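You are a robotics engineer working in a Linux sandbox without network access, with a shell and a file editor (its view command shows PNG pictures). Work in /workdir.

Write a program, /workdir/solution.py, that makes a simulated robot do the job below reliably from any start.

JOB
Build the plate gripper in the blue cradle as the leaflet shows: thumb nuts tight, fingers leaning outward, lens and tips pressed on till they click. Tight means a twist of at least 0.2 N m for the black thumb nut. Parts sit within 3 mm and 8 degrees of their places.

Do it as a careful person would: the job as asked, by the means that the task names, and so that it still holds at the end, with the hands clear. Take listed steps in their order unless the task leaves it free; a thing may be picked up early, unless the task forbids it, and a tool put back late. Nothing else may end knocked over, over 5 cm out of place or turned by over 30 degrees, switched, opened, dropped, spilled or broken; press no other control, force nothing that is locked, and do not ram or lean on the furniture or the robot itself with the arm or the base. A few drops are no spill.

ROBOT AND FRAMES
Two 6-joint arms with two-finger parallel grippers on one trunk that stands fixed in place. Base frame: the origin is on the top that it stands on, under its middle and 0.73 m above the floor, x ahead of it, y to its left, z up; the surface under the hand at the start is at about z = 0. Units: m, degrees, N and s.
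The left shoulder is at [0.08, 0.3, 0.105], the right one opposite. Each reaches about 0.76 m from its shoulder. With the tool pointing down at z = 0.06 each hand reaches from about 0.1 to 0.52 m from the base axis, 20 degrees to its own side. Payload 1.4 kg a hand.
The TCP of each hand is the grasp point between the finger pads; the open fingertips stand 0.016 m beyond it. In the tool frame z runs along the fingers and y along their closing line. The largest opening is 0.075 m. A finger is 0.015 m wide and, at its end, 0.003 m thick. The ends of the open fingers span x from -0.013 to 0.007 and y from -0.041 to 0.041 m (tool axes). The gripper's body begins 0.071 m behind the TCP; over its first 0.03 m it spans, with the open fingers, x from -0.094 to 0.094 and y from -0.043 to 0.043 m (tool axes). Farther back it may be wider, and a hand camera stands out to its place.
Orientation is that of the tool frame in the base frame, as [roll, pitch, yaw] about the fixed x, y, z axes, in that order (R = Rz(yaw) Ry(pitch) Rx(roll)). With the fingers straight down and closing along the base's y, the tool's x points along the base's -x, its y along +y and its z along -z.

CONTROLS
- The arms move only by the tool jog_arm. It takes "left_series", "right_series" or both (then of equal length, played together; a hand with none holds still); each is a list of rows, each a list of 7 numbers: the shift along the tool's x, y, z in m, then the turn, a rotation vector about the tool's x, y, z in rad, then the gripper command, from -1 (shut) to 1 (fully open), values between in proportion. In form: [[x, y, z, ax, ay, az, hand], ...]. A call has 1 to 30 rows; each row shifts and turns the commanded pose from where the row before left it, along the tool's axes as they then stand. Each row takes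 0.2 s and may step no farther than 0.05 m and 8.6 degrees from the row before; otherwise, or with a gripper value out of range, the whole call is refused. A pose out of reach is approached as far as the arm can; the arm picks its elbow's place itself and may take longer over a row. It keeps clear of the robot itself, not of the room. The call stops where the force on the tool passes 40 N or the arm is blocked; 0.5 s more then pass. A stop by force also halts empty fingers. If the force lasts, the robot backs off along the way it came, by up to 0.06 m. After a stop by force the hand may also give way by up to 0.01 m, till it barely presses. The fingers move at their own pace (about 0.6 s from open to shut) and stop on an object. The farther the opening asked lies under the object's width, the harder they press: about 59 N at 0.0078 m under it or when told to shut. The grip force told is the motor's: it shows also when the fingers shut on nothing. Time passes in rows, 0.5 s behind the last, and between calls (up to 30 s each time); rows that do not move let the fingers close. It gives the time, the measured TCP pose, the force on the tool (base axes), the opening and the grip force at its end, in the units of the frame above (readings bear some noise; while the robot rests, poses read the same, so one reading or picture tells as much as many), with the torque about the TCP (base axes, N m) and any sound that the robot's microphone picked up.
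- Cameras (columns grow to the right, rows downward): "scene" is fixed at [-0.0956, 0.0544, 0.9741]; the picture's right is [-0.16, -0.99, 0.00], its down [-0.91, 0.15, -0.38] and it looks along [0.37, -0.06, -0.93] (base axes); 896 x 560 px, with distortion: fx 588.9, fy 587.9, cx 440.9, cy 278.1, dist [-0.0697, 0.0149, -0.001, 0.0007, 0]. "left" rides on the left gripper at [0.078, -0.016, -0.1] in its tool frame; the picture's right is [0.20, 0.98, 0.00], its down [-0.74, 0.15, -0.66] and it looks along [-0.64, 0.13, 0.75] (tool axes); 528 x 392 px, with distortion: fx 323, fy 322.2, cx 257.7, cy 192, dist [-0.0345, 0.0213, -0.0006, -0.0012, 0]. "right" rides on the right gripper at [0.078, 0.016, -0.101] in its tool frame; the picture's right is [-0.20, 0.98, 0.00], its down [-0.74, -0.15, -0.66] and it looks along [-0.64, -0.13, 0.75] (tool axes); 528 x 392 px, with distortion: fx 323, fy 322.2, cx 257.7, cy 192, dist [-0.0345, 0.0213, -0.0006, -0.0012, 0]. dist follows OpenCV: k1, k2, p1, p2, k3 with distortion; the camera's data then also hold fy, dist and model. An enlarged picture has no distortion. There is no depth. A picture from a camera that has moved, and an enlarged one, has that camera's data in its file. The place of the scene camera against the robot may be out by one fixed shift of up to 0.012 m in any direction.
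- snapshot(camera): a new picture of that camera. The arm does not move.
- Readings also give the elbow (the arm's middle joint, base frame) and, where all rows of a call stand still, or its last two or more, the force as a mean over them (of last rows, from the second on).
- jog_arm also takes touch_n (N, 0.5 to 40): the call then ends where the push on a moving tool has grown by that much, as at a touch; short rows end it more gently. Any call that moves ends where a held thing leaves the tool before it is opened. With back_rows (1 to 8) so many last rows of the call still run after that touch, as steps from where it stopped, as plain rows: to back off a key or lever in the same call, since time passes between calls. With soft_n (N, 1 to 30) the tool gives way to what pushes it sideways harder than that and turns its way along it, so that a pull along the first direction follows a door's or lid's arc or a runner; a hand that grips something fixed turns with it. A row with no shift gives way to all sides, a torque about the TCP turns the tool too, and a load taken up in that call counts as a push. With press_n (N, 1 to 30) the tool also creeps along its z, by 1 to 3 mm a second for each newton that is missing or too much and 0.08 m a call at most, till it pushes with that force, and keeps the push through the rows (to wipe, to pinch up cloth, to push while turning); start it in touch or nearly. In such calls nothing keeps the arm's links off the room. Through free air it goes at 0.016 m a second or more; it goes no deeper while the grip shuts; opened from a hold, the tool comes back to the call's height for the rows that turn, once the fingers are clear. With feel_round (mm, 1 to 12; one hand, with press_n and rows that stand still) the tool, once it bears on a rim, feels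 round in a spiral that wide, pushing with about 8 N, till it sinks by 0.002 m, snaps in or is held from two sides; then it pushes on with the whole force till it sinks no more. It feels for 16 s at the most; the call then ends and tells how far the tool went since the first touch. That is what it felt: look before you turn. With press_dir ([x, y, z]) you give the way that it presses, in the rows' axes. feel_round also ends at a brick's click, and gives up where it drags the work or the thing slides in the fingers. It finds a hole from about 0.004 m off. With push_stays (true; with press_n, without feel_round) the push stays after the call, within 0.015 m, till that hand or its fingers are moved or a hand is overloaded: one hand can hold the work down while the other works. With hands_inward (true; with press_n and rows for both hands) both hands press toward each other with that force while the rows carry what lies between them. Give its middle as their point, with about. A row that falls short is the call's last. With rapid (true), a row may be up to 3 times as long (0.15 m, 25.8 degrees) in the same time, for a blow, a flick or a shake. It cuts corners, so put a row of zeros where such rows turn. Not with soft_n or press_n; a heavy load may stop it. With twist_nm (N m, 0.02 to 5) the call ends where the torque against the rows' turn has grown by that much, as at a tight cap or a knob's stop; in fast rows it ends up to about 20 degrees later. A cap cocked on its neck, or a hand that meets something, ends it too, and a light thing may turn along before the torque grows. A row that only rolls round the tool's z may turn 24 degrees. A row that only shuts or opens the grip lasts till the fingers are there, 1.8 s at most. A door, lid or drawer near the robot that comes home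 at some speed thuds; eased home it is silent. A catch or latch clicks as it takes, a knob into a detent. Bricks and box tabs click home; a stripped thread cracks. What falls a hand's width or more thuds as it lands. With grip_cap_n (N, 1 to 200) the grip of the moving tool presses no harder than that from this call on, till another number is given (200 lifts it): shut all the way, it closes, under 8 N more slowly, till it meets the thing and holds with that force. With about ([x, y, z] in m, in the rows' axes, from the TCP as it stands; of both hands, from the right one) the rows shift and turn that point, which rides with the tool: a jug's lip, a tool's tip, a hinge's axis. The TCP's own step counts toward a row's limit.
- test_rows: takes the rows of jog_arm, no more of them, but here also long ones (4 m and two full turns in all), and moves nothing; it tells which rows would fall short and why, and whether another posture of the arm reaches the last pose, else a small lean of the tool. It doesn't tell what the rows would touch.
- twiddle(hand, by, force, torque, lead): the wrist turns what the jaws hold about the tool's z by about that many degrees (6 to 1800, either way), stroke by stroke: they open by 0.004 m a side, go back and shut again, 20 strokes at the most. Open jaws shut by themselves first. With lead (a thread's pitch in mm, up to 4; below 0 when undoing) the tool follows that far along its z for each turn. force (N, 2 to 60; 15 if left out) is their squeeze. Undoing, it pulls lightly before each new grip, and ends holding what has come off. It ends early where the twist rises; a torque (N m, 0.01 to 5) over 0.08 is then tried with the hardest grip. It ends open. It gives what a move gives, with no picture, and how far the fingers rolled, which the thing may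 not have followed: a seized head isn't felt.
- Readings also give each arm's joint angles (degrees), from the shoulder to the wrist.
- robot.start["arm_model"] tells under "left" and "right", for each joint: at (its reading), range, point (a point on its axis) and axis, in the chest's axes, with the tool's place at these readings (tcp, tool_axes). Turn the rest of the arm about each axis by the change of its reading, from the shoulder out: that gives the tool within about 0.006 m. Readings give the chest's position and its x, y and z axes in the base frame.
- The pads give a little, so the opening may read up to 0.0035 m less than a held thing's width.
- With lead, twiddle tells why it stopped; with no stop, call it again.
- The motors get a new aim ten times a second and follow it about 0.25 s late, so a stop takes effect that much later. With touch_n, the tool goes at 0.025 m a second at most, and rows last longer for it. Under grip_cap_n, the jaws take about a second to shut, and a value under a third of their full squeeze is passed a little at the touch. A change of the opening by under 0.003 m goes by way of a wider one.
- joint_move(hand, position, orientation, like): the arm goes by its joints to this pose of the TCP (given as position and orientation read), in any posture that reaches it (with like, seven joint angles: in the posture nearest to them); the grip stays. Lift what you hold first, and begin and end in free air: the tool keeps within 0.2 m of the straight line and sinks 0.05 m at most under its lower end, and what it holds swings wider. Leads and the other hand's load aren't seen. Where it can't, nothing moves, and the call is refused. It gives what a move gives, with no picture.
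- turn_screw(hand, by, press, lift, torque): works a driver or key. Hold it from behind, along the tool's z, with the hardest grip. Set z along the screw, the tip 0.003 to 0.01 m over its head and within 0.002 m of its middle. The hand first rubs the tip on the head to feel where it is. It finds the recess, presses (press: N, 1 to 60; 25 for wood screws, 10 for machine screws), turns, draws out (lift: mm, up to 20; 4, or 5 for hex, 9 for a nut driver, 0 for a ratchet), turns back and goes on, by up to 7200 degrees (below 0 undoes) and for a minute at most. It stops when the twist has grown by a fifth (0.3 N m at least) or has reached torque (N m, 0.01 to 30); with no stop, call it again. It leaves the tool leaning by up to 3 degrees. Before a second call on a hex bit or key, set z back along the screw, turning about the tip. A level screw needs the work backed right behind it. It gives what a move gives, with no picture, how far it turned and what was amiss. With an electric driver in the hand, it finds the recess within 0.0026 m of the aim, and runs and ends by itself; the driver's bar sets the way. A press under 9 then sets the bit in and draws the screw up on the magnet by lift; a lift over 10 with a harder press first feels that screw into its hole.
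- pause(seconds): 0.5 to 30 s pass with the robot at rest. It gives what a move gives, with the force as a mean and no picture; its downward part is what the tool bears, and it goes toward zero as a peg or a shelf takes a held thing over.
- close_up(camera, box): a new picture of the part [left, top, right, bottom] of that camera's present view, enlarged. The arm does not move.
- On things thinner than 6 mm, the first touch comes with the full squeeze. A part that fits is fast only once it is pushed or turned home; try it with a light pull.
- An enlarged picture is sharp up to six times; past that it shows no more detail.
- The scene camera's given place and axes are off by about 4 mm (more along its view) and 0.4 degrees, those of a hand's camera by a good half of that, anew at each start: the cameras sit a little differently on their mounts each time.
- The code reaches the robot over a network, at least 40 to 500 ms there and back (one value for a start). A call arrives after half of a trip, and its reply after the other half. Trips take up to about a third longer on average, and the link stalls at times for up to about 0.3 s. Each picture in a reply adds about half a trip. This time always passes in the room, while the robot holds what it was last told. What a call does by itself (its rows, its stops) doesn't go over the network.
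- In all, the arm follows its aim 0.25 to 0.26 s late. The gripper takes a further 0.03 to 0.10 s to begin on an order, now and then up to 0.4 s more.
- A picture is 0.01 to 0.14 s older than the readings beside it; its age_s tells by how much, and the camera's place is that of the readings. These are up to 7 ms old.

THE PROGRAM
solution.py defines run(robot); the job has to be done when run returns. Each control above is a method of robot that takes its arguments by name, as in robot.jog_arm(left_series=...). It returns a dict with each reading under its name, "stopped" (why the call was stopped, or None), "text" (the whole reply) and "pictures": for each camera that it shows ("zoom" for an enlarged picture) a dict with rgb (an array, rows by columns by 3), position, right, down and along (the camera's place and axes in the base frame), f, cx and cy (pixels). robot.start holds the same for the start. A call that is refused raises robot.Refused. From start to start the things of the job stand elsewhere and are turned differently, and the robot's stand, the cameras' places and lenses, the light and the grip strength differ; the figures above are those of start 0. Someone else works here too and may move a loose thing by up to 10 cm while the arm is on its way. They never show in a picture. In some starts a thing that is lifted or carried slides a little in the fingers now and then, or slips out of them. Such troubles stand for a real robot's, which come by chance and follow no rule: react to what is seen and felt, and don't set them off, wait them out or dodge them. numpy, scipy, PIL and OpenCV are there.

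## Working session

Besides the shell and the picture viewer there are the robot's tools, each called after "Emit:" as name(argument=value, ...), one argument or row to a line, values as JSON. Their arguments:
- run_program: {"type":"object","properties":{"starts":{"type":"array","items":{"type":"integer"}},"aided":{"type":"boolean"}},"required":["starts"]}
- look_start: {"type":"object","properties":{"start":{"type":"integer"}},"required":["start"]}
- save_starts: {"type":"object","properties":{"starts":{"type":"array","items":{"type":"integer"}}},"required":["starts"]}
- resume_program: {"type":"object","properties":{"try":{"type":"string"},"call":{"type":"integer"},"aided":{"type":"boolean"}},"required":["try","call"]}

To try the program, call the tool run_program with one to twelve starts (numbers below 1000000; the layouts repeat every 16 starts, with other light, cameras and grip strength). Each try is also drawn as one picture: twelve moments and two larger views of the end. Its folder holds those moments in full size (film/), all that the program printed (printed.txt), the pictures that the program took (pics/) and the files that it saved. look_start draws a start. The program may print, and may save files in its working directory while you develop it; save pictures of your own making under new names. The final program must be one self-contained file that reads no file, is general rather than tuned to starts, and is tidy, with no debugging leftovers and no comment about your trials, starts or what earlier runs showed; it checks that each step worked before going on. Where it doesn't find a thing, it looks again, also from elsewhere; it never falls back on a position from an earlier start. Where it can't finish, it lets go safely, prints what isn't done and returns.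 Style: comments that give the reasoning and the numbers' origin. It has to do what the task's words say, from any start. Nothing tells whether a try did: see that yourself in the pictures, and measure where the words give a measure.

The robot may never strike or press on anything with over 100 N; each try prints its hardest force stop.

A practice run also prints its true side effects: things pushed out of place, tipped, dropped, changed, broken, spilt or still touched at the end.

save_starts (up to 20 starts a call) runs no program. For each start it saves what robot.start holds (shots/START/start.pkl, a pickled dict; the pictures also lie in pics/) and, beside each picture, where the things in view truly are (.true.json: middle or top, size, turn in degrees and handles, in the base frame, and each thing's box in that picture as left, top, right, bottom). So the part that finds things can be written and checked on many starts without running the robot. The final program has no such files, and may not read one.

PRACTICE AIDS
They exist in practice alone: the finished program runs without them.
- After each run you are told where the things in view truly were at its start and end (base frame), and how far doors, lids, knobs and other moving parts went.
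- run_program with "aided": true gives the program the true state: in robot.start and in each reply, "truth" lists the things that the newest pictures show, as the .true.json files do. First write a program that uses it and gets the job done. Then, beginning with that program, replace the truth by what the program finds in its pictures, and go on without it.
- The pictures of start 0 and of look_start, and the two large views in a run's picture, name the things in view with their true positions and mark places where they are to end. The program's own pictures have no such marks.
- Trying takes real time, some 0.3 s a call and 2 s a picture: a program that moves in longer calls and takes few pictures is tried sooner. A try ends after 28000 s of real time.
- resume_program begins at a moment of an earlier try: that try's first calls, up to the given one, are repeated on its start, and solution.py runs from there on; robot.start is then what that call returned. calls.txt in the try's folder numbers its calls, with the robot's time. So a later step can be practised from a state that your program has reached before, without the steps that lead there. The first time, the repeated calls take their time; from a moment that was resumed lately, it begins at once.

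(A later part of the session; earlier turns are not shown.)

```bash
cd /workdir; grep -v -e trim -e below -e ' assembly' -e '  nut' runs/025_start0/log.txt | cut -c1-140 | head -150
```

```text
454 0 plan nut right (0, 8, 0) True 0.18 38.60 31.60
456 874 NEWKEYS {'0.99 times; it has an f, cx and cy of its own': ''}
457 874 NEWKEYS {'3.87 times; it has an f, cx and cy of its own': ''}
457 874 locate nut [ 1.38 -1.21  4.25  0.47 -0.28  0.  ] 0.48
457 874 plan nut right (0, 8, 0) True 0.18 38.60 31.60
459 874 NEWKEYS {'3.88 times; it has an f, cx and cy of its own': ''}
459 874 locate nut [-0.01 -0.02  0.01  0.34 -0.48 -0.  ] 0.48
462 885 at grasp [-0.66 -0.04  0.79  0.1  -0.12  0.33] [-0.1  0.8  0.7]
463 886 gripped 23.80 24.60 58.90
464 886 NEWKEYS {'4.07 times; it has an f, cx and cy of its own': ''}
464 886 in hand [-0.33 -0.52 -0.16  0.24 -0.08 -0.82] 0.54
466 892 NEWKEYS {'3.09 times; it has an f, cx and cy of its own': ''}
467 892 load [-0.06 -0.    0.04  0.03  0.07 -0.09] 0.49 0.54
467 892   off [ 0.74 -0.17 -0.11 -0.52  0.51 -0.27]
469 895 load [-0.01  0.04 -0.02  0.06  0.04 -0.03] 0.50 0.54
469 895   off [-0.38  0.46  0.02 -0.36  0.66 -0.73]
470 898   dipped [-0.19  0.14 11.76 -0.3   0.43 -0.77] [-1.  -0.9  0.6] []
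471 899   dipped [-0.18  0.13 11.74 -0.3   0.43 -0.74] [-0.9 -1.3  2.2] []
472 901   dipped [-0.14  0.18 11.85 -0.31  0.44 -0.75] [-3.4 -2.  -0.5] []
473 907   pressed [-0.25  0.71  3.68  0.68 -0.11 -1.08] [2.5 2.2 7.7] []
474 908   coned [ 1.01  0.34 11.96  0.72 -0.26 -1.26] [-0.6 -0.4  3.1] []
476 910 NEWKEYS {'3.12 times; it has an f, cx and cy of its own': ''}
477 910 load [ 0.01 -0.03 -0.02 -0.01  0.13 -0.13] 0.47 0.54
477 910   off [ 2.34  0.09 -2.02 -0.44  0.78 -0.31]
486 924 NEWKEYS {'3.19 times; it has an f, cx and cy of its own': ''}
486 924 load [-0.01  0.02  0.01  0.06  0.04 -0.04] 0.49 0.54
486 924   off [-1.54  0.01 -0.49 -0.14  1.34 -0.72]
489 928 load [-0.01 -0.04  0.02 -0.08 -0.06 -0.06] 0.49 0.54
489 928   off [ 0.2   0.36 -0.56 -0.16  0.92  0.3 ]
490 931   dipped [ 0.09  0.25  9.2  -0.2   0.96  0.19] [-1.4 -0.6  0.3] []
491 937   pressed [-1.98  1.03 -0.68  0.13  0.67 -1.09] [-0.1 -1.8 -0.2] []
492 938   coned [-2.24  1.33  6.98 -0.08  0.62 -0.99] [-0.2 -0.8  0.4] []
493 943   stroke 111.82 [-0.51  5.04  6.66] 0.08 23.80
496 952 NEWKEYS {'3.41 times; it has an f, cx and cy of its own': ''}
500 963   stroke 275.62 [-0.11  6.5   5.82] 0.04 23.70
503 971 NEWKEYS {'3.58 times; it has an f, cx and cy of its own': ''}
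506 981   stroke 446.95 [-1.38  6.57  5.26] 0.08 24.10
513 1001   stroke 617.69 [-1.54  6.36  4.65] 0.06 23.70
516 1009 NEWKEYS {'3.55 times; it has an f, cx and cy of its own': ''}
520 1020   stroke 788.50 [-0.74  7.04  4.48] 0.08 23.60
526 1038   stroke 960.07 [-1.36  7.07  3.57] 0.09 24.00
536 1062   stroke 1130.09 [-1.01  8.    3.46] 0.05 24.00
539 1071 NEWKEYS {'3.68 times; it has an f, cx and cy of its own': ''}
545 1086   stroke 1300.66 [-1.69  6.35  3.26] 0.08 23.80
552 1106   stroke 1470.16 [-1.37  7.57  2.78] 0.03 24.00
558 1124   stroke 1640.49 [-2.2  6.5  2.2] 0.05 24.30
561 1132 NEWKEYS {'3.53 times; it has an f, cx and cy of its own': ''}
564 1142   stroke 1811.06 [-1.69  6.63  1.55] 0.08 24.30
567 1151 NEWKEYS {'3.71 times; it has an f, cx and cy of its own': ''}
572 1164   stroke 1981.20 [-1.79  7.93  1.33] 0.05 24.00
580 1184 NEWKEYS {'stopped in row 21 (right hand)': 'the torque grew by the amount asked; the commanded pose is now the measured one'}
580 1184 STOPPED stopped in row 21 (right hand): the torque grew by the amount asked; the commanded pose is now the measured one
581 1186    twist 0.14 53.06
582 1187    twist 0.30 56.04
583 1188    twist 0.38 59.46
584 1189    twist 0.43 63.01
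585 1190    twist 0.44 66.55
586 1192    twist 0.55 70.29
589 1196 NEWKEYS {'3.92 times; it has an f, cx and cy of its own': ''}
590 1196   inspect [-0.06 -0.15  0.26 -0.23 -0.59  0.24] 0.35 [-0.64  0.29  2.   -2.11 -2.38 -0.12] 0.53
590 1196 plan nut right (0, 8, 0) True 0.05 38.60 31.60
594 1206 NEWKEYS {'3.69 times; it has an f, cx and cy of its own': ''}
594 1206 locate nut [-0.78 -0.11  4.36 -0.28 -0.5  -0.  ] 0.50
594 1206 plan nut right (0, 8, 0) True 0.05 38.60 31.60
596 1206 NEWKEYS {'3.66 times; it has an f, cx and cy of its own': ''}
596 1206 locate nut [ 0.08  0.01 -0.12 -0.08 -0.53  0.  ] 0.50
599 1218 at grasp [-0.43  1.1  -0.15  0.01 -0.26  0.22] [-0.5 -0.1 -0.3]
600 1219 gripped 24.20 24.60 58.70
601 1219 NEWKEYS {'3.98 times; it has an f, cx and cy of its own': ''}
601 1219 in hand [-0.72 -0.35 -0.03 -0.19 -0.49 -0.13] 0.50
603 1225 NEWKEYS {'2.84 times; it has an f, cx and cy of its own': ''}
604 1225 load [-0.01  0.02 -0.    0.07 -0.02 -0.08] 0.48 0.50
604 1225   off [ 1.61 -0.48  6.59 -0.41  0.56  0.05]
609 1233 NEWKEYS {'3.07 times; it has an f, cx and cy of its own': ''}
609 1233 load [ 0.06  0.03 -0.03  0.23  0.03 -0.04] 0.47 0.50
609 1233   off [-0.67 -0.54  0.48  0.09  0.67 -0.62]
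612 1237 NEWKEYS {'3.02 times; it has an f, cx and cy of its own': ''}
612 1237 load [ 0.07  0.02 -0.07  0.04 -0.06 -0.06] 0.46 0.50
612 1237   off [ 0.61  0.66  0.74  0.27  0.32 -1.3 ]
614 1240 NEWKEYS {'3.14 times; it has an f, cx and cy of its own': ''}
614 1240 load [ 0.05 -0.01 -0.03 -0.01 -0.05 -0.08] 0.47 0.50
614 1240   off [-0.28 -0.39 -1.14  0.01  0.83 -0.49]
615 1242   dipped [ 0.07 -0.45 12.7   0.18  0.2  -0.64] [-0.8  0.   4.2] []
616 1244   dipped [ 0.13 -0.58 12.85 -0.08  0.76 -0.61] [-0.1 -0.6  6.4] []
617 1246   dipped [ 0.23 -0.33 12.67 -0.21  1.24 -0.61] [1.2 0.  9.2] []
618 1252   pressed [ 0.74  0.72  4.67  0.13 -0.98 -0.63] [1.6 0.6 7.9] []
619 1253   coned [ 0.64  0.78 12.68  0.05 -1.03 -0.6 ] [-0.2  0.4  2.9] []
622 1255 load [ 0.02  0.02 -0.05 -0.01  0.11 -0.05] 0.47 0.50
622 1255   off [ 2.87  1.52 -3.73 -0.41  0.78  0.23]
625 1260 NEWKEYS {'3.11 times; it has an f, cx and cy of its own': ''}
625 1260 load [ 0.06 -0.02 -0.04 -0.08 -0.02  0.03] 0.47 0.50
625 1260   off [-0.57 -0.4   0.23 -0.5   0.59  0.7 ]
630 1268 load [-0.03  0.    0.03 -0.08 -0.    0.01] 0.45 0.50
630 1268   off [ 0.24  0.48  0.35 -0.49  0.39  0.43]
631 1270   dipped [ 0.14  0.47 10.92 -0.54  0.53  0.37] [-0.5  0.4  3.4] []
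632 1272   dipped [ 0.22  0.49 10.59 -0.57  0.63  0.44] [-0.1  0.1  4.8] []
633 1274   dipped [ 0.3   0.39 10.57 -0.81  1.11  0.35] [-0.2 -0.2  6.3] []
634 1280   pressed [-1.54  0.26 -0.13 -0.08  0.02 -0.83] [ 3.3 -0.1  4.8] []
635 1281   coned [-1.51  0.71  7.87 -0.27 -0.04 -0.63] [-1.2 -0.6  1.3] []
636 1286   pressed [-1.86  0.37  2.16 -0.28  0.11  0.92] [-1.6  0.4  9.7] []
637 1287   pushed [-1.28 -0.51  7.7  -0.21 -0.05  0.83] [ 0.06 -0.07  5.24] []
638 1291   pressed [-1.87  0.3   2.14 -0.26  0.43  0.83] [ 0.   1.2 15.4] []
639 1293   pushed [-1.74  0.54  7.69 -0.3   0.24  1.07] [-0.1 -0.1  1.6] []
640 1298   stroke 104.22 [-0.68  3.3   7.37] 0.03 24.20
643 1306 NEWKEYS {'3.48 times; it has an f, cx and cy of its own': ''}
649 1323   stroke 273.70 [-0.91  1.56  5.66] 0.06 24.20
652 1331 NEWKEYS {'3.50 times; it has an f, cx and cy of its own': ''}
654 1339   stroke 442.28 [0.98 1.51 5.62] 0.04 23.70
657 1348 NEWKEYS {'3.60 times; it has an f, cx and cy of its own': ''}
661 1359   stroke 610.34 [-0.81  4.1   4.73] 0.05 23.70
667 1378   stroke 779.53 [-0.69  3.32  4.43] 0.06 23.90
670 1386 NEWKEYS {'3.61 times; it has an f, cx and cy of its own': ''}
674 1398   stroke 948.14 [-0.81  3.6   3.89] 0.06 23.70
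683 1421   stroke 1116.96 [-0.79  2.08  3.61] 0.04 23.60
689 1439   stroke 1287.02 [-0.63  3.54  2.81] 0.04 23.80
692 1447 NEWKEYS {'3.51 times; it has an f, cx and cy of its own': ''}
695 1458   stroke 1455.91 [-1.11  3.65  2.48] 0.02 23.90
701 1476   stroke 1626.00 [-0.33  3.65  1.88] 0.06 24.00
707 1494   stroke 1794.33 [-0.71  3.66  1.41] 0.08 24.10
714 1516   stroke 1963.35 [-0.46  2.38  0.93] 0.04 23.90
717 1523 NEWKEYS {'3.44 times; it has an f, cx and cy of its own': ''}
720 1534 NEWKEYS {'stopped in row 22 (right hand)': 'the torque grew by the amount asked; the commanded pose is now the measured one'}
720 1534 STOPPED stopped in row 22 (right hand): the torque grew by the amount asked; the commanded pose is now the measured one
721 1535    twist 0.22 60.68
722 1536    twist 0.34 63.54
723 1537    twist 0.37 67.12
724 1538    twist 0.47 70.77
727 1542 NEWKEYS {'3.89 times; it has an f, cx and cy of its own': ''}
728 1542   inspect [ 0.04  0.37  0.44 -0.39 -0.56 -0.03] 0.37 [-0.22  0.63  1.33 -2.07 -0.96  0.74] 0.49
728 1542 plan lens right (0, 8, 0) True 0.02 36.00 29.00
732 1550 NEWKEYS {'4.04 times; it has an f, cx and cy of its own': ''}
732 1550 locate lens [ 4.23  0.95  1.27 -0.29  0.38 -0.  ] 0.49
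732 1550 plan lens right (0, 8, 0) True 0.02 36.00 29.00
735 1555 NEWKEYS {'4.09 times; it has an f, cx and cy of its own': ''}
735 1555 locate lens [-0.13 -0.11 -0.46 -0.05  0.05 -0.  ] 0.50
738 1563 at grasp [ 0.72  0.19  0.75 -0.18 -0.55  0.4 ] [-1.2  0.5  0.3]
739 1564 gripped 20.90 22.00 59.00
740 1564 NEWKEYS {'4.14 times; it has an f, cx and cy of its own': ''}
740 1564 in hand [-0.73 -0.5   0.55 -0.39  0.31 -0.31] 0.32
743 1571 load [-0.19 -0.1   0.35  0.2   0.03 -0.17] 0.32 0.32
743 1571   off [-1.7  -2.54  5.76 -0.27  0.45 -0.34]
749 1581 NEWKEYS {'3.13 times; it has an f, cx and cy of its own': ''}
749 1581 load [-0.15 -0.06  0.21  0.02 -0.16 -0.1 ] 0.34 0.32
749 1581   off [-0.59  0.02  1.72 -0.15  0.72 -0.27]
750 1584   dipped [-0.6  -0.37  5.88 -0.66  1.29 -0.34] [-0.2  1.2  0.1] []
751 1590 NEWKEYS {'heard': 'snap'}
751 1590   pressed [-1.11  0.14 -3.63 -0.09  0.2  -0.75] [3.6 0.9 5.4] []
752 1591   coned [-0.53  0.08  1.79 -0.    0.12 -0.83] [1.1 0.5 2.5] []
753 1594   pressed [-0.28 -0.17 -0.26 -0.2   0.06  0.04] [ 1.45  1.45 14.1 ] []
754 1595   snap 10 [-0.06 -0.41  1.93 -0.02 -0.01 -0.99] []
```

```bash
cd /workdir; ls; wc -l src/*.py dev/*.py; ls runs | tail -5; cat dev/stub.sh; cat solution.py
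```

```text
dev
pics
runs
shots
solution.py
src
start0
   160 src/a_kin.py
   111 src/b_shape.py
   190 src/c_vision.py
    54 src/d_parts.py
   304 src/e_arm.py
    73 src/f_table.py
    93 src/g_kinds.py
   205 src/h_room.py
   218 src/i_survey.py
   106 src/j_plan.py
   182 src/k_hand.py
   244 src/l_build.py
    10 dev/cal0.py
    33 dev/cal1.py
     7 dev/d0.py
     7 dev/d1.py
     9 dev/d2.py
     9 dev/d3.py
    17 dev/d4.py
    10 dev/d5.py
    17 dev/dbg.py
    45 dev/fitdims.py
    23 dev/fr.py
    28 dev/g0.py
    10 dev/g1.py
    36 dev/g2.py
    11 dev/g3.py
    76 dev/hook.py
    20 dev/j0.py
    58 dev/k0.py
    20 dev/lay.py
    57 dev/m0.py
     9 dev/mont.py
    10 dev/mv.py
     8 dev/ov.py
    34 dev/p0.py
    14 dev/plot.py
    45 dev/s0.py
    28 dev/s1.py
    16 dev/s2.py
    13 dev/shapes0.py
     3 dev/sub.py
    28 dev/t0.py
    13 dev/t1.py
     9 dev/t2.py
    16 dev/t3.py
    22 dev/t4.py
    12 dev/t5.py
   133 dev/v0.py
  2856 total
021_start0
022_start0
023_start0
024_start0
025_start0
#!/bin/bash
# stub.sh RESUME_PKL|None "stop kinds"
R=$1; [ "$R" != None ] && R="'$(ls /workdir/runs/$1)'"
cat > /workdir/solution.py <<F
import sys; sys.path[:0]=['/workdir/src','/workdir/dev']
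from l_build import *
import hook,time,traceback
RESUME=$R
hook.STOP='$2'.split()
def run(robot):
    r=hook.Proxy(robot); t0=time.time(); c0=time.process_time()
    try:
        if RESUME: job=hook.load(RESUME)
        else:
            job=Builder(r); job.survey(); hook.save(job,'survey')
        job.build()
    except (Exception,SystemExit): log(traceback.format_exc()); print(traceback.format_exc()[-150:])
    print('calls',r.n,'sim',r.t,'real',round(time.time()-t0),'cpu',round(time.process_time()-c0))
F
cd /workdir; python -c "import solution"; grep RESUME= solution.py
import sys; sys.path[:0]=['/workdir/src','/workdir/dev']
from l_build import *
import hook,time,traceback
RESUME='/workdir/runs/019_start0/s454_cover.pkl'
hook.STOP='none'.split()
def run(robot):
    r=hook.Proxy(robot); t0=time.time(); c0=time.process_time()
    try:
        if RESUME: job=hook.load(RESUME)
        else:
            job=Builder(r); job.survey(); hook.save(job,'survey')
        job.build()
    except (Exception,SystemExit): log(traceback.format_exc()); print(traceback.format_exc()[-150:])
    print('calls',r.n,'sim',r.t,'real',round(time.time()-t0),'cpu',round(time.process_time()-c0))
```

```bash
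cd /workdir; cat src/a_kin.py src/b_shape.py src/c_vision.py
```

```text
import functools
import itertools
import os

os.environ.setdefault("OPENBLAS_NUM_THREADS", "1")  # all matrices here are small

import cv2
import numpy as np
from scipy.spatial import ConvexHull
from scipy.spatial.transform import Rotation

MM = 1e-3
DEG = np.pi / 180
EX, EY, EZ = np.eye(3)
import hook  # build: skip
from hook import log, show, six  # build: skip


# ----------------------------------------------------------------------------
# Rigid motions (4 x 4 matrices; most helpers take whole stacks of them)
# ----------------------------------------------------------------------------

def unit(v):
    return v / np.maximum(np.linalg.norm(v, axis=-1, keepdims=True), 1e-12)


def rot(vector):
    return cv2.Rodrigues(np.asarray(vector, float))[0]


def rotvec(R):
    return Rotation.from_matrix(R).as_rotvec()


def spin(axis, angle):
    """Rotation matrices about coordinate axis 0, 1 or 2."""
    R = np.zeros(np.shape(angle) + (3, 3))
    i, j = (axis + 1) % 3, (axis + 2) % 3
    R[..., axis, axis] = 1
    R[..., i, i] = R[..., j, j] = np.cos(angle)
    R[..., j, i] = np.sin(angle)
    R[..., i, j] = -R[..., j, i]
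    return R


def pose(R=np.eye(3), p=(0, 0, 0)):
    T = np.zeros(np.broadcast_shapes(np.shape(R)[:-2], np.shape(p)[:-1]) + (4, 4))
    T[..., :3, :3], T[..., :3, 3], T[..., 3, 3] = R, p, 1
    return T


def flat(x, y, yaw, z=0.0):
    return pose(spin(2, yaw), np.stack(np.broadcast_arrays(x, y, z), -1))


def inv(T):
    R = np.swapaxes(T[..., :3, :3], -1, -2)
    return pose(R, -(R @ T[..., :3, 3:])[..., 0])


def move(T, X):
    return X @ np.swapaxes(T[..., :3, :3], -1, -2) + (T[..., None, :3, 3] if T.ndim > 2 else T[:3, 3])


def shifted(T, d):
    return pose(p=d) @ T


def nudge(T, origin, x):
    """T shifted by x[:3] and turned by x[3:] about origin."""
    R = rot(x[3:])
    return pose(R, origin - R @ origin + x[:3]) @ T


def gap(A, B):
    """Shift and turn that lead from pose A to pose B, in the axes they are given in."""
    return np.r_[B[:3, 3] - A[:3, 3], rotvec(B[:3, :3] @ A[:3, :3].T)]


def blend(A, B, t):
    return nudge(A, A[:3, 3], gap(A, B) * t)


def yaw_of(T):
    return np.arctan2(T[..., 1, 0], T[..., 0, 0])


def level(T, z=0.0):
    return flat(T[0, 3], T[1, 3], yaw_of(T), z)


def wrap(angle):
    return (angle + np.pi) % (2 * np.pi) - np.pi


# ----------------------------------------------------------------------------
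# Kinematics. The lengths are those of robot.start["arm_model"]. The joints are
# yaw, three pitches, wrist swing and roll; the TCP lies 44 mm off the roll axis.
# ----------------------------------------------------------------------------

SHOULDER = np.array([0.02, 0.0, 0.105])
UPPER_ARM = np.array([0.0, 0.0, 0.26403])
FOREARM = np.array([-0.060, 0.0, 0.245])
WRIST = np.array([0.0, 0.0, 0.074])
TOOL = np.array([0.044, 0.0, 0.1663])
BASES = {"left": np.array([0.06, 0.3, 0.0]), "right": np.array([0.06, -0.3, 0.0])}
LIMITS = np.array([[-148, 148], [-88, 118], [2, 175], [-88, 88], [-88, 88], [-118, 118]]) * DEG


def chain(base, q):
    """Tool pose, and a point on and the direction of each joint's axis."""
    q = np.moveaxis(np.asarray(q, float), -1, 0)
    R1 = spin(2, q[0])
    R2, R3, R4 = (R1 @ spin(1, a) for a in np.cumsum(q[1:4], 0))
    R6 = R4 @ spin(0, q[4]) @ spin(2, q[5])
    p2 = base + R1 @ SHOULDER
    p3 = p2 + R2 @ UPPER_ARM
    p4 = p3 + R3 @ FOREARM
    p5 = p4 + R4 @ WRIST
    points = np.stack([base + 0 * p2, p2, p3, p4, p5, p5], -2)
    axes = np.stack([R1[..., 2], R1[..., 1], R1[..., 1], R1[..., 1], R4[..., 0], R6[..., 2]], -2)
    return pose(R6, p5 + R6 @ TOOL), points, axes


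def forward(base, q):
    return chain(base, q)[0]


def jacobian(base, q, point):
    _, points, axes = chain(base, q)
    return np.vstack([np.cross(axes, point - points).T, axes.T])


def inverse(base, T):
    """Joint angles for tool poses, elbow up; NaN beyond the stretched arm."""
    R = T[..., :3, :3]
    w = T[..., :3, 3] - R @ TOOL - base
    q1 = np.arctan2(w[..., 1], w[..., 0])
    R = spin(2, -q1) @ R
    pitch = np.arctan2(R[..., 0, 2], R[..., 2, 2]) % (2 * np.pi)
    q5 = -np.arcsin(np.clip(R[..., 1, 2], -1, 1))
    q6 = np.arctan2(R[..., 1, 0], R[..., 1, 1])
    r = np.hypot(w[..., 0], w[..., 1]) - SHOULDER[0] - WRIST[2] * np.sin(pitch)
    z = w[..., 2] - SHOULDER[2] - WRIST[2] * np.cos(pitch)
    a, b = UPPER_ARM[2], np.linalg.norm(FOREARM)
    c = (r * r + z * z - a * a - b * b) / (2 * a * b)
    bend = np.arccos(np.where(np.abs(c) <= 1, c, np.nan))
    q2 = np.arctan2(r, z) - np.arctan2(b * np.sin(bend), a + b * np.cos(bend))
    q3 = bend - np.arctan2(FOREARM[0], FOREARM[2])
    return np.stack([q1, q2, q3, pitch - q2 - q3, q5, q6], -1)


def read_pose(reply, hand):
    R = Rotation.from_euler("xyz", reply[hand + "_orientation"], degrees=True)
    return pose(R.as_matrix(), reply[hand + "_position"])


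def camera_pose(picture):
    u, _, v = np.linalg.svd(np.array([picture[k] for k in ("right", "down", "along")]).T)
    return pose(u @ v, picture["position"])
from a_kin import *  # build: skip


# ----------------------------------------------------------------------------
# Shapes. A shape is a list of lofts: convex cross-sections stacked along z,
# solid (+1) or cut away (-1), with edges rounded by some radius. All in mm.
# ----------------------------------------------------------------------------

def rect(x, y, sx, sy, z, r=0):
    arc = np.arange(5) * 22.5 if r else [0]
    return np.array([[x + a * (sx / 2 - r) + r * np.cos((90 * k + t) * DEG),
                      y + b * (sy / 2 - r) + r * np.sin((90 * k + t) * DEG), z]
                     for k, (a, b) in enumerate(((1, 1), (-1, 1), (-1, -1), (1, -1))) for t in arc])


def lathe(profile, x=0, y=0, sign=1, rho=0):
    """A round loft from (diameter, height) pairs."""
    n = 32 if max(d for d, _ in profile) > 10.7 else 16
    t = np.arange(n) * 2 * np.pi / n
    circle = np.c_[np.cos(t), np.sin(t), 0 * t] * (1 + (np.pi / n) ** 2 / 3) / 2  # same mean radius
    return [circle * d + [x, y, z] for d, z in profile], sign, rho


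def box(x, sx, sy, z0, z1, r=0, chamfer=0, rho=0, y=0):
    top = [rect(x, y, sx - 2 * chamfer, sy - 2 * chamfer, z1, r)] if chamfer else []
    return [rect(x, y, sx, sy, z0, r), rect(x, y, sx, sy, z1 - chamfer, r)] + top, 1, rho


def peg(x, d, z0, z1, chamfer=0, rho=0, y=0):
    top = [(d - 2 * chamfer, z1)] if chamfer else []
    return lathe([(d, z0), (d, z1 - chamfer)] + top, x, y, 1, rho)


def slot(x, sx, sy, z0, z1, chamfer=0):
    return box(x, sx, sy, z0, z1, 0, chamfer)[0][:2] + (
        [rect(x, 0, sx + 2 * chamfer, sy + 2 * chamfer, z1)] if chamfer else []), -1, 0


def bore(x, d, z0, z1, chamfer):
    return lathe([(d, z0), (d, z1 - chamfer), (d + 2 * chamfer, z1)], x, sign=-1)


class Shape:
    """Points along a shape's edges, and the planes that bound its convex pieces."""

    def __init__(self, lofts, spacing, counts=None):
        edges, planes, signs, self.first, self.solids, self.lofts = [], [], [], [], [], lofts
        for sections, sign, rho in lofts:
            S = np.array(sections) * MM
            after = np.roll(S, -1, 1)
            N = unit(np.cross(after[1:] - S[:-1], S[1:] - after[:-1]))
            up = np.tile(EZ, (S.shape[1], 1))
            radius = np.full(len(up), rho * MM)
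            for i in range(len(S)):
                below = sign * (N[i - 1] if i else -up)
                edges.append(np.c_[S[i], after[i], below, sign * N[i] if i < len(N) else up, radius])
            for i, n in enumerate(N):
                edges.append(np.c_[S[i], S[i + 1], sign * np.roll(n, 1, 0), sign * n, radius])
                self.first.append(sum(map(len, planes)))
                signs.append(sign)
                caps = [[0, 0, -1, -S[i, 0, 2]], [0, 0, 1, S[i + 1, 0, 2]]]
                planes.append(np.r_[np.c_[n, (n * S[i]).sum(1)], caps])
                if sign > 0:
                    self.solids.append(np.r_[S[i], S[i + 1]])
        self.planes, self.signs = np.concatenate(planes).astype(np.float32), np.array(signs, np.float32)
        E = np.concatenate(edges)
        length = np.linalg.norm(E[:, 3:6] - E[:, :3], axis=1) / (spacing * MM)
        self.counts = np.maximum(1, np.round(length)).astype(int) if counts is None else counts
        t = np.concatenate([(np.arange(c) + .5) / c for c in self.counts])
        self.share = np.repeat(length / self.counts, self.counts)
        E = np.repeat(E, self.counts, 0)
        self.P = E[:, :3] + t[:, None] * (E[:, 3:6] - E[:, :3])
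        self.D, self.N1, self.N2, self.rho = unit(E[:, 3:6] - E[:, :3]), E[:, 6:9], E[:, 9:12], E[:, 12]
        self.cos = (self.N1 * self.N2).sum(1)
        self.crease = self.cos < .89  # facets of a round face meet at under 27 degrees
        self.corners = np.concatenate(self.solids)
        self.centre = (self.corners.min(0) + self.corners.max(0)) / 2
        self.radius = np.linalg.norm(self.corners - self.centre, axis=1).max()

    def thickness(self, X, eye):
        """How much material lies between the points X and the eye."""
        n, d = self.planes[:, :3], self.planes[:, 3]
        a = X.astype(np.float32) @ n.T - d
        slope = a - (n @ eye.astype(np.float32) - d)
        slope[np.abs(slope) < 1e-9] = 1e-9
        t = a / slope
        enter = np.maximum.reduceat(np.where(slope > 0, t, 0), self.first, 1).clip(0, 1)
        leave = np.minimum.reduceat(np.where(slope > 0, 1, t), self.first, 1).clip(0, 1)
        return np.maximum(leave - enter, 0) @ self.signs * np.linalg.norm(X - eye, axis=1)

    def hides(self, X, eye):
        ray = unit(X - eye)
        i = np.flatnonzero(np.linalg.norm(np.cross(self.centre - eye, ray), axis=1) < self.radius)
        hidden = np.zeros(len(X), bool)
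        if len(i):
            hidden[i] = self.thickness(X[i], eye) > .3 * MM
        return hidden

    def visible(self, eye):
        """The edge points seen from the eye, and which of them are on an outline."""
        front1, front2 = ((N * (eye - self.P)).sum(1) > 0 for N in (self.N1, self.N2))
        i = np.flatnonzero(np.where(self.crease, front1 | front2, front1 ^ front2))
        i = i[self.thickness(self.P[i] + unit(self.N1[i] + self.N2[i]) * .1 * MM, eye) < .15 * MM]
        return i, (front1 ^ front2)[i]

    def points(self, eye, i):
        """Where those edge points show, given the rounding of the edges."""
        v, N1, N2 = unit(eye - self.P[i]), self.N1[i], self.N2[i]
        f1, f2 = (N1 * v).sum(1)[:, None], (N2 * v).sum(1)[:, None]
        n = np.where(f1 * f2 < 0, np.abs(f2) * N1 + np.abs(f1) * N2, N1 + N2)
        return self.P[i] + self.rho[i, None] * (unit(n) - (N1 + N2) / np.maximum(1 + self.cos[i, None], .3))
from b_shape import *  # build: skip


# ----------------------------------------------------------------------------
# Seeing: a shape is laid over a picture and moved till its edges lie on the
# picture's edges. Logarithms of the colours make that independent of the light.
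# ----------------------------------------------------------------------------

OPPONENT = np.array([[.33, .8, -.45], [.34, -.8, -.45], [.33, 0, .9]], np.float32)


class View:
    """A picture without distortion, the camera's pose and the things that block its sight."""

    def __init__(self, picture, camera, hiders=()):
        self.rgb, self.f = picture["rgb"], picture["f"]
        self.c = np.array([picture["cx"], picture["cy"]], float)
        self.F = np.log(self.rgb.astype(np.float32) + 25) @ OPPONENT
        self.cache = {}
        self.place(camera, hiders)

    def place(self, camera, hiders):
        self.camera, self.hiders = camera, list(hiders)
        self.eye, self.to_camera = camera[:3, 3], inv(camera)

    def px(self, X):
        X = move(self.to_camera, X)
        return X[..., :2] / np.maximum(X[..., 2:], 1e-3) * self.f + self.c

    def ray(self, u):
        d = (np.asarray(u, float) - self.c) / self.f
        return np.concatenate([d, np.ones_like(d[..., :1])], -1) @ self.camera[:3, :3].T

    def ground(self, u, z=0.0):
        d = self.ray(u)
        return self.eye + d * (z - self.eye[2]) / np.minimum(d[..., 2:], -1e-3)

    def shows(self, X, hiders=()):
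        u = self.px(X)
        ok = ((u > 2) & (u < np.array(self.rgb.shape[1::-1]) - 3)).all(1)
        for shape, T in self.hiders + list(hiders):
            i, back = np.flatnonzero(ok), inv(T)
            ok[i] = ~shape.hides(move(back, X[i]), move(back, self.eye))
        return ok

    def mask(self, things, grow=0):
        """The pixels that the (shape, pose) pairs cover."""
        mask = np.zeros(self.rgb.shape[:2], np.uint8)
        for shape, T in things:
            for solid in shape.solids:
                X = move(T, solid)
                ahead = move(self.to_camera, X)[:, 2] > .005
                if ahead.sum() > 2:
                    u = np.round(self.px(X[ahead])).clip(-2e4, 2e4).astype(np.int32)
                    cv2.fillConvexPoly(mask, cv2.convexHull(u), 1)
        change = cv2.dilate if grow > 0 else cv2.erode
        return change(mask, np.ones((2 * abs(grow) + 1,) * 2, np.uint8)) > 0

    def gradient(self, blur):
        if blur not in self.cache:
            F = cv2.GaussianBlur(self.F, (0, 0), blur)
            k = np.sqrt(blur * blur + .6) * 2.5 / 8  # a sharp step then reads as its height
            self.cache[blur] = [cv2.Sobel(F, cv2.CV_32F, a, 1 - a, scale=k) for a in (1, 0)]
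        return self.cache[blur]

    def peaks(self, u, n, reach, blur):
        """Offsets and strengths (0 to 1) of the edges along the normals n through the pixels u."""
        k = np.arange(-reach - 1, reach + 2)
        where = (u[:, None] + k[None, :, None] * n[:, None]).astype(np.float32)
        gx, gy = (cv2.remap(g, where, None, cv2.INTER_LINEAR) for g in self.gradient(blur))
        nx, ny = n.astype(np.float32).T[:, :, None, None]
        across, along = ((gx * nx + gy * ny) ** 2).sum(2), ((gx * ny - gy * nx) ** 2).sum(2)
        g = np.sqrt(across)
        left, mid, right = g[:, :-2], g[:, 1:-1], g[:, 2:]
        top = (mid >= left) & (mid > right)
        offset = k[1:-1] + np.where(top, .5 * (left - right) / np.minimum(left - 2 * mid + right, -1e-9), 0)
        aligned = (across / (across + along + 1e-9))[:, 1:-1] ** 6
        return offset, top * mid * mid / (mid * mid + .06 ** 2) * aligned  # 6 % contrast counts half

    def responses(self, step):
        """Blurred edge strength for eight directions, on a grid of so many pixels."""
        if ("responses", step) not in self.cache:
            gx, gy = self.gradient(1.3)
            xx, xy, yy = (gx * gx).sum(2), (gx * gy).sum(2), (gy * gy).sum(2)
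            maps = []
            for a in np.arange(8) * np.pi / 8:
                p = (xx * np.cos(a) ** 2 + xy * np.sin(2 * a) + yy * np.sin(a) ** 2).astype(np.float32)
                p = cv2.dilate(p / (p + .08 ** 2) * (p / (xx + yy + 1e-9)) ** 3, np.ones((3, 3)))
                maps.append(cv2.GaussianBlur(p, (0, 0), .6 * step)[::step, ::step])
            self.cache["responses", step] = np.array(maps)
        return self.cache["responses", step]


class Edges:
    """The edge points of a shape that a view shows, and how they move with the shape."""

    def __init__(self, view, shape, T, hiders=()):
        eye = move(inv(T), view.eye)
        i, outline = shape.visible(eye)
        X = move(T, shape.points(eye, i))
        ok = view.shows(X, hiders)
        self.seen = shape.share[i[ok]].sum() / max(shape.share[i].sum(), 1e-9)
        self.i, self.outline, self.X = i[ok], outline[ok], X[ok]
        Y = move(view.to_camera, self.X)
        D = shape.D[self.i] @ (view.to_camera @ T)[:3, :3].T
        t = D[:, :2] - Y[:, :2] / Y[:, 2:] * D[:, 2:]
        self.weight = np.minimum(np.linalg.norm(t, axis=1) * shape.share[self.i], 1.3)
        self.u, self.n = view.px(self.X), unit(t)[:, ::-1] * [-1, 1]
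        g = np.c_[self.n, -(self.n * Y[:, :2]).sum(1) / Y[:, 2]] * view.f / Y[:, 2:]
        self.g = g @ view.camera[:3, :3].T  # pixels across the edge for each metre of shift

    def jacobian(self, origin):
        return np.c_[self.g, np.cross(self.X - origin, self.g)]


def loose(xy, z, tilt, yaw):
    """Information matrix of a pose that is known within so many mm and degrees."""
    return np.diag(1 / np.array([xy * MM, xy * MM, z * MM, tilt * DEG, tilt * DEG, yaw * DEG]) ** 2)


def fit(views, body, T, prior, widths=(5, 3, 2, 1.3, .9), hiders=(), anchor=None):
    """Pose, score (share of edges found, 0 to 1) and information matrix of the best fit.

    The body is a shape, or a list of shapes with their poses in it. Each edge
    point is drawn to the picture's edges within a width that shrinks from round
    to round; the prior holds the pose near the anchor.
    """
    anchor = T if anchor is None else anchor
    members = body if isinstance(body, list) else [(body, np.eye(4))]
    for width in widths:
        origin, sets, placed = T[:3, 3], [], [(shape, T @ offset) for shape, offset in members]
        for view, member in itertools.product(views, placed):
            e = Edges(view, *member, list(hiders) + [m for m in placed if m is not member])
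            if len(e.i):
                found = view.peaks(e.u, e.n, int(2.5 * width + 2), .7 if width < 2.5 else 1.3)
                sets.append((e.jacobian(origin), e.weight, *found))
        if sum(len(s[0]) for s in sets) < 8:
            return T, 0.0, np.zeros((6, 6))
        J, weight, offset, strength = map(np.concatenate, zip(*sets))
        away, x = gap(anchor, T), np.zeros(6)
        for _ in range(6):
            pull = strength * np.exp(-.5 * ((offset - (J @ x)[:, None]) / width) ** 2)
            total = pull.sum(1)
            w = total / (total + .15) * weight * .25 / width ** 2  # neighbours err alike: four count as one
            H = (J.T * w) @ J
            x = np.linalg.solve(H + prior, J.T @ (w * (pull * offset).sum(1) / (total + 1e-9)) - prior @ away)
        T = nudge(T, origin, x)
    hit = (strength * np.exp(-.5 * (offset - (J @ x)[:, None]) ** 2)).max(1)
    return T, hit @ weight / weight.sum(), H


def slide(view, shape, T, reach, hiders=(), step=3):
    """Best shift of a shape across the picture within reach pixels: the shift and its score."""
    e = Edges(view, shape, T, hiders)
    if len(e.i) < 8:
        return np.zeros(2), 0.0
    maps, r = view.responses(step), int(reach // step) + 1
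    padded = view.cache.get(("padded", step, r))
    if padded is None:
        padded = view.cache["padded", step, r] = np.pad(maps, ((0, 0), (r, r + 1), (r, r + 1)))
    windows = np.lib.stride_tricks.sliding_window_view(padded, (2 * r + 1,) * 2, (1, 2))
    direction = np.round(np.arctan2(e.n[:, 1], e.n[:, 0]) / np.pi * 8).astype(int) % 8
    x, y = np.round(e.u / step).astype(int).T
    weight = (e.weight * (1 + e.outline)).astype(np.float32)
    score = np.tensordot(weight / weight.sum(), windows[direction, y, x], 1)
    y, x = np.unravel_index(score.argmax(), score.shape)
    return step * np.array([x - r, y - r]), float(score.max())


def slid(view, shape, T, shift):
    """The pose moved level by that shift in the picture."""
    centre = move(T, shape.centre)
    return shifted(T, view.ground(view.px(centre) + shift, centre[2]) - centre)


def span(view, shape, T):
    """The shape's size in the picture, in pixels."""
    return 2 * shape.radius * view.f / np.linalg.norm(move(T, shape.centre) - view.eye)


def search(view, shape, poses, reach, prior, hiders=(), keep=3):
    """The best fit that starts from any of the poses, shifted by up to reach metres."""
    size = span(view, shape, poses[0])
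    step = int(np.clip(min(size, size * .045 / shape.radius) / 36, 2, 7))
    pixels = size * reach / (2 * shape.radius)
    trials = [(*slide(view, shape, T, pixels, hiders, step), T) for T in poses]
    trials.sort(key=lambda trial: -trial[1])
    widths = [w for w in (8, 5, 3, 2, 1.3, .9) if w < 1.7 * step]
    fits = [fit([view], shape, slid(view, shape, T, shift), prior, widths, hiders) for shift, _, T in trials[:keep]]
    return max(fits, key=lambda f: f[1])
```

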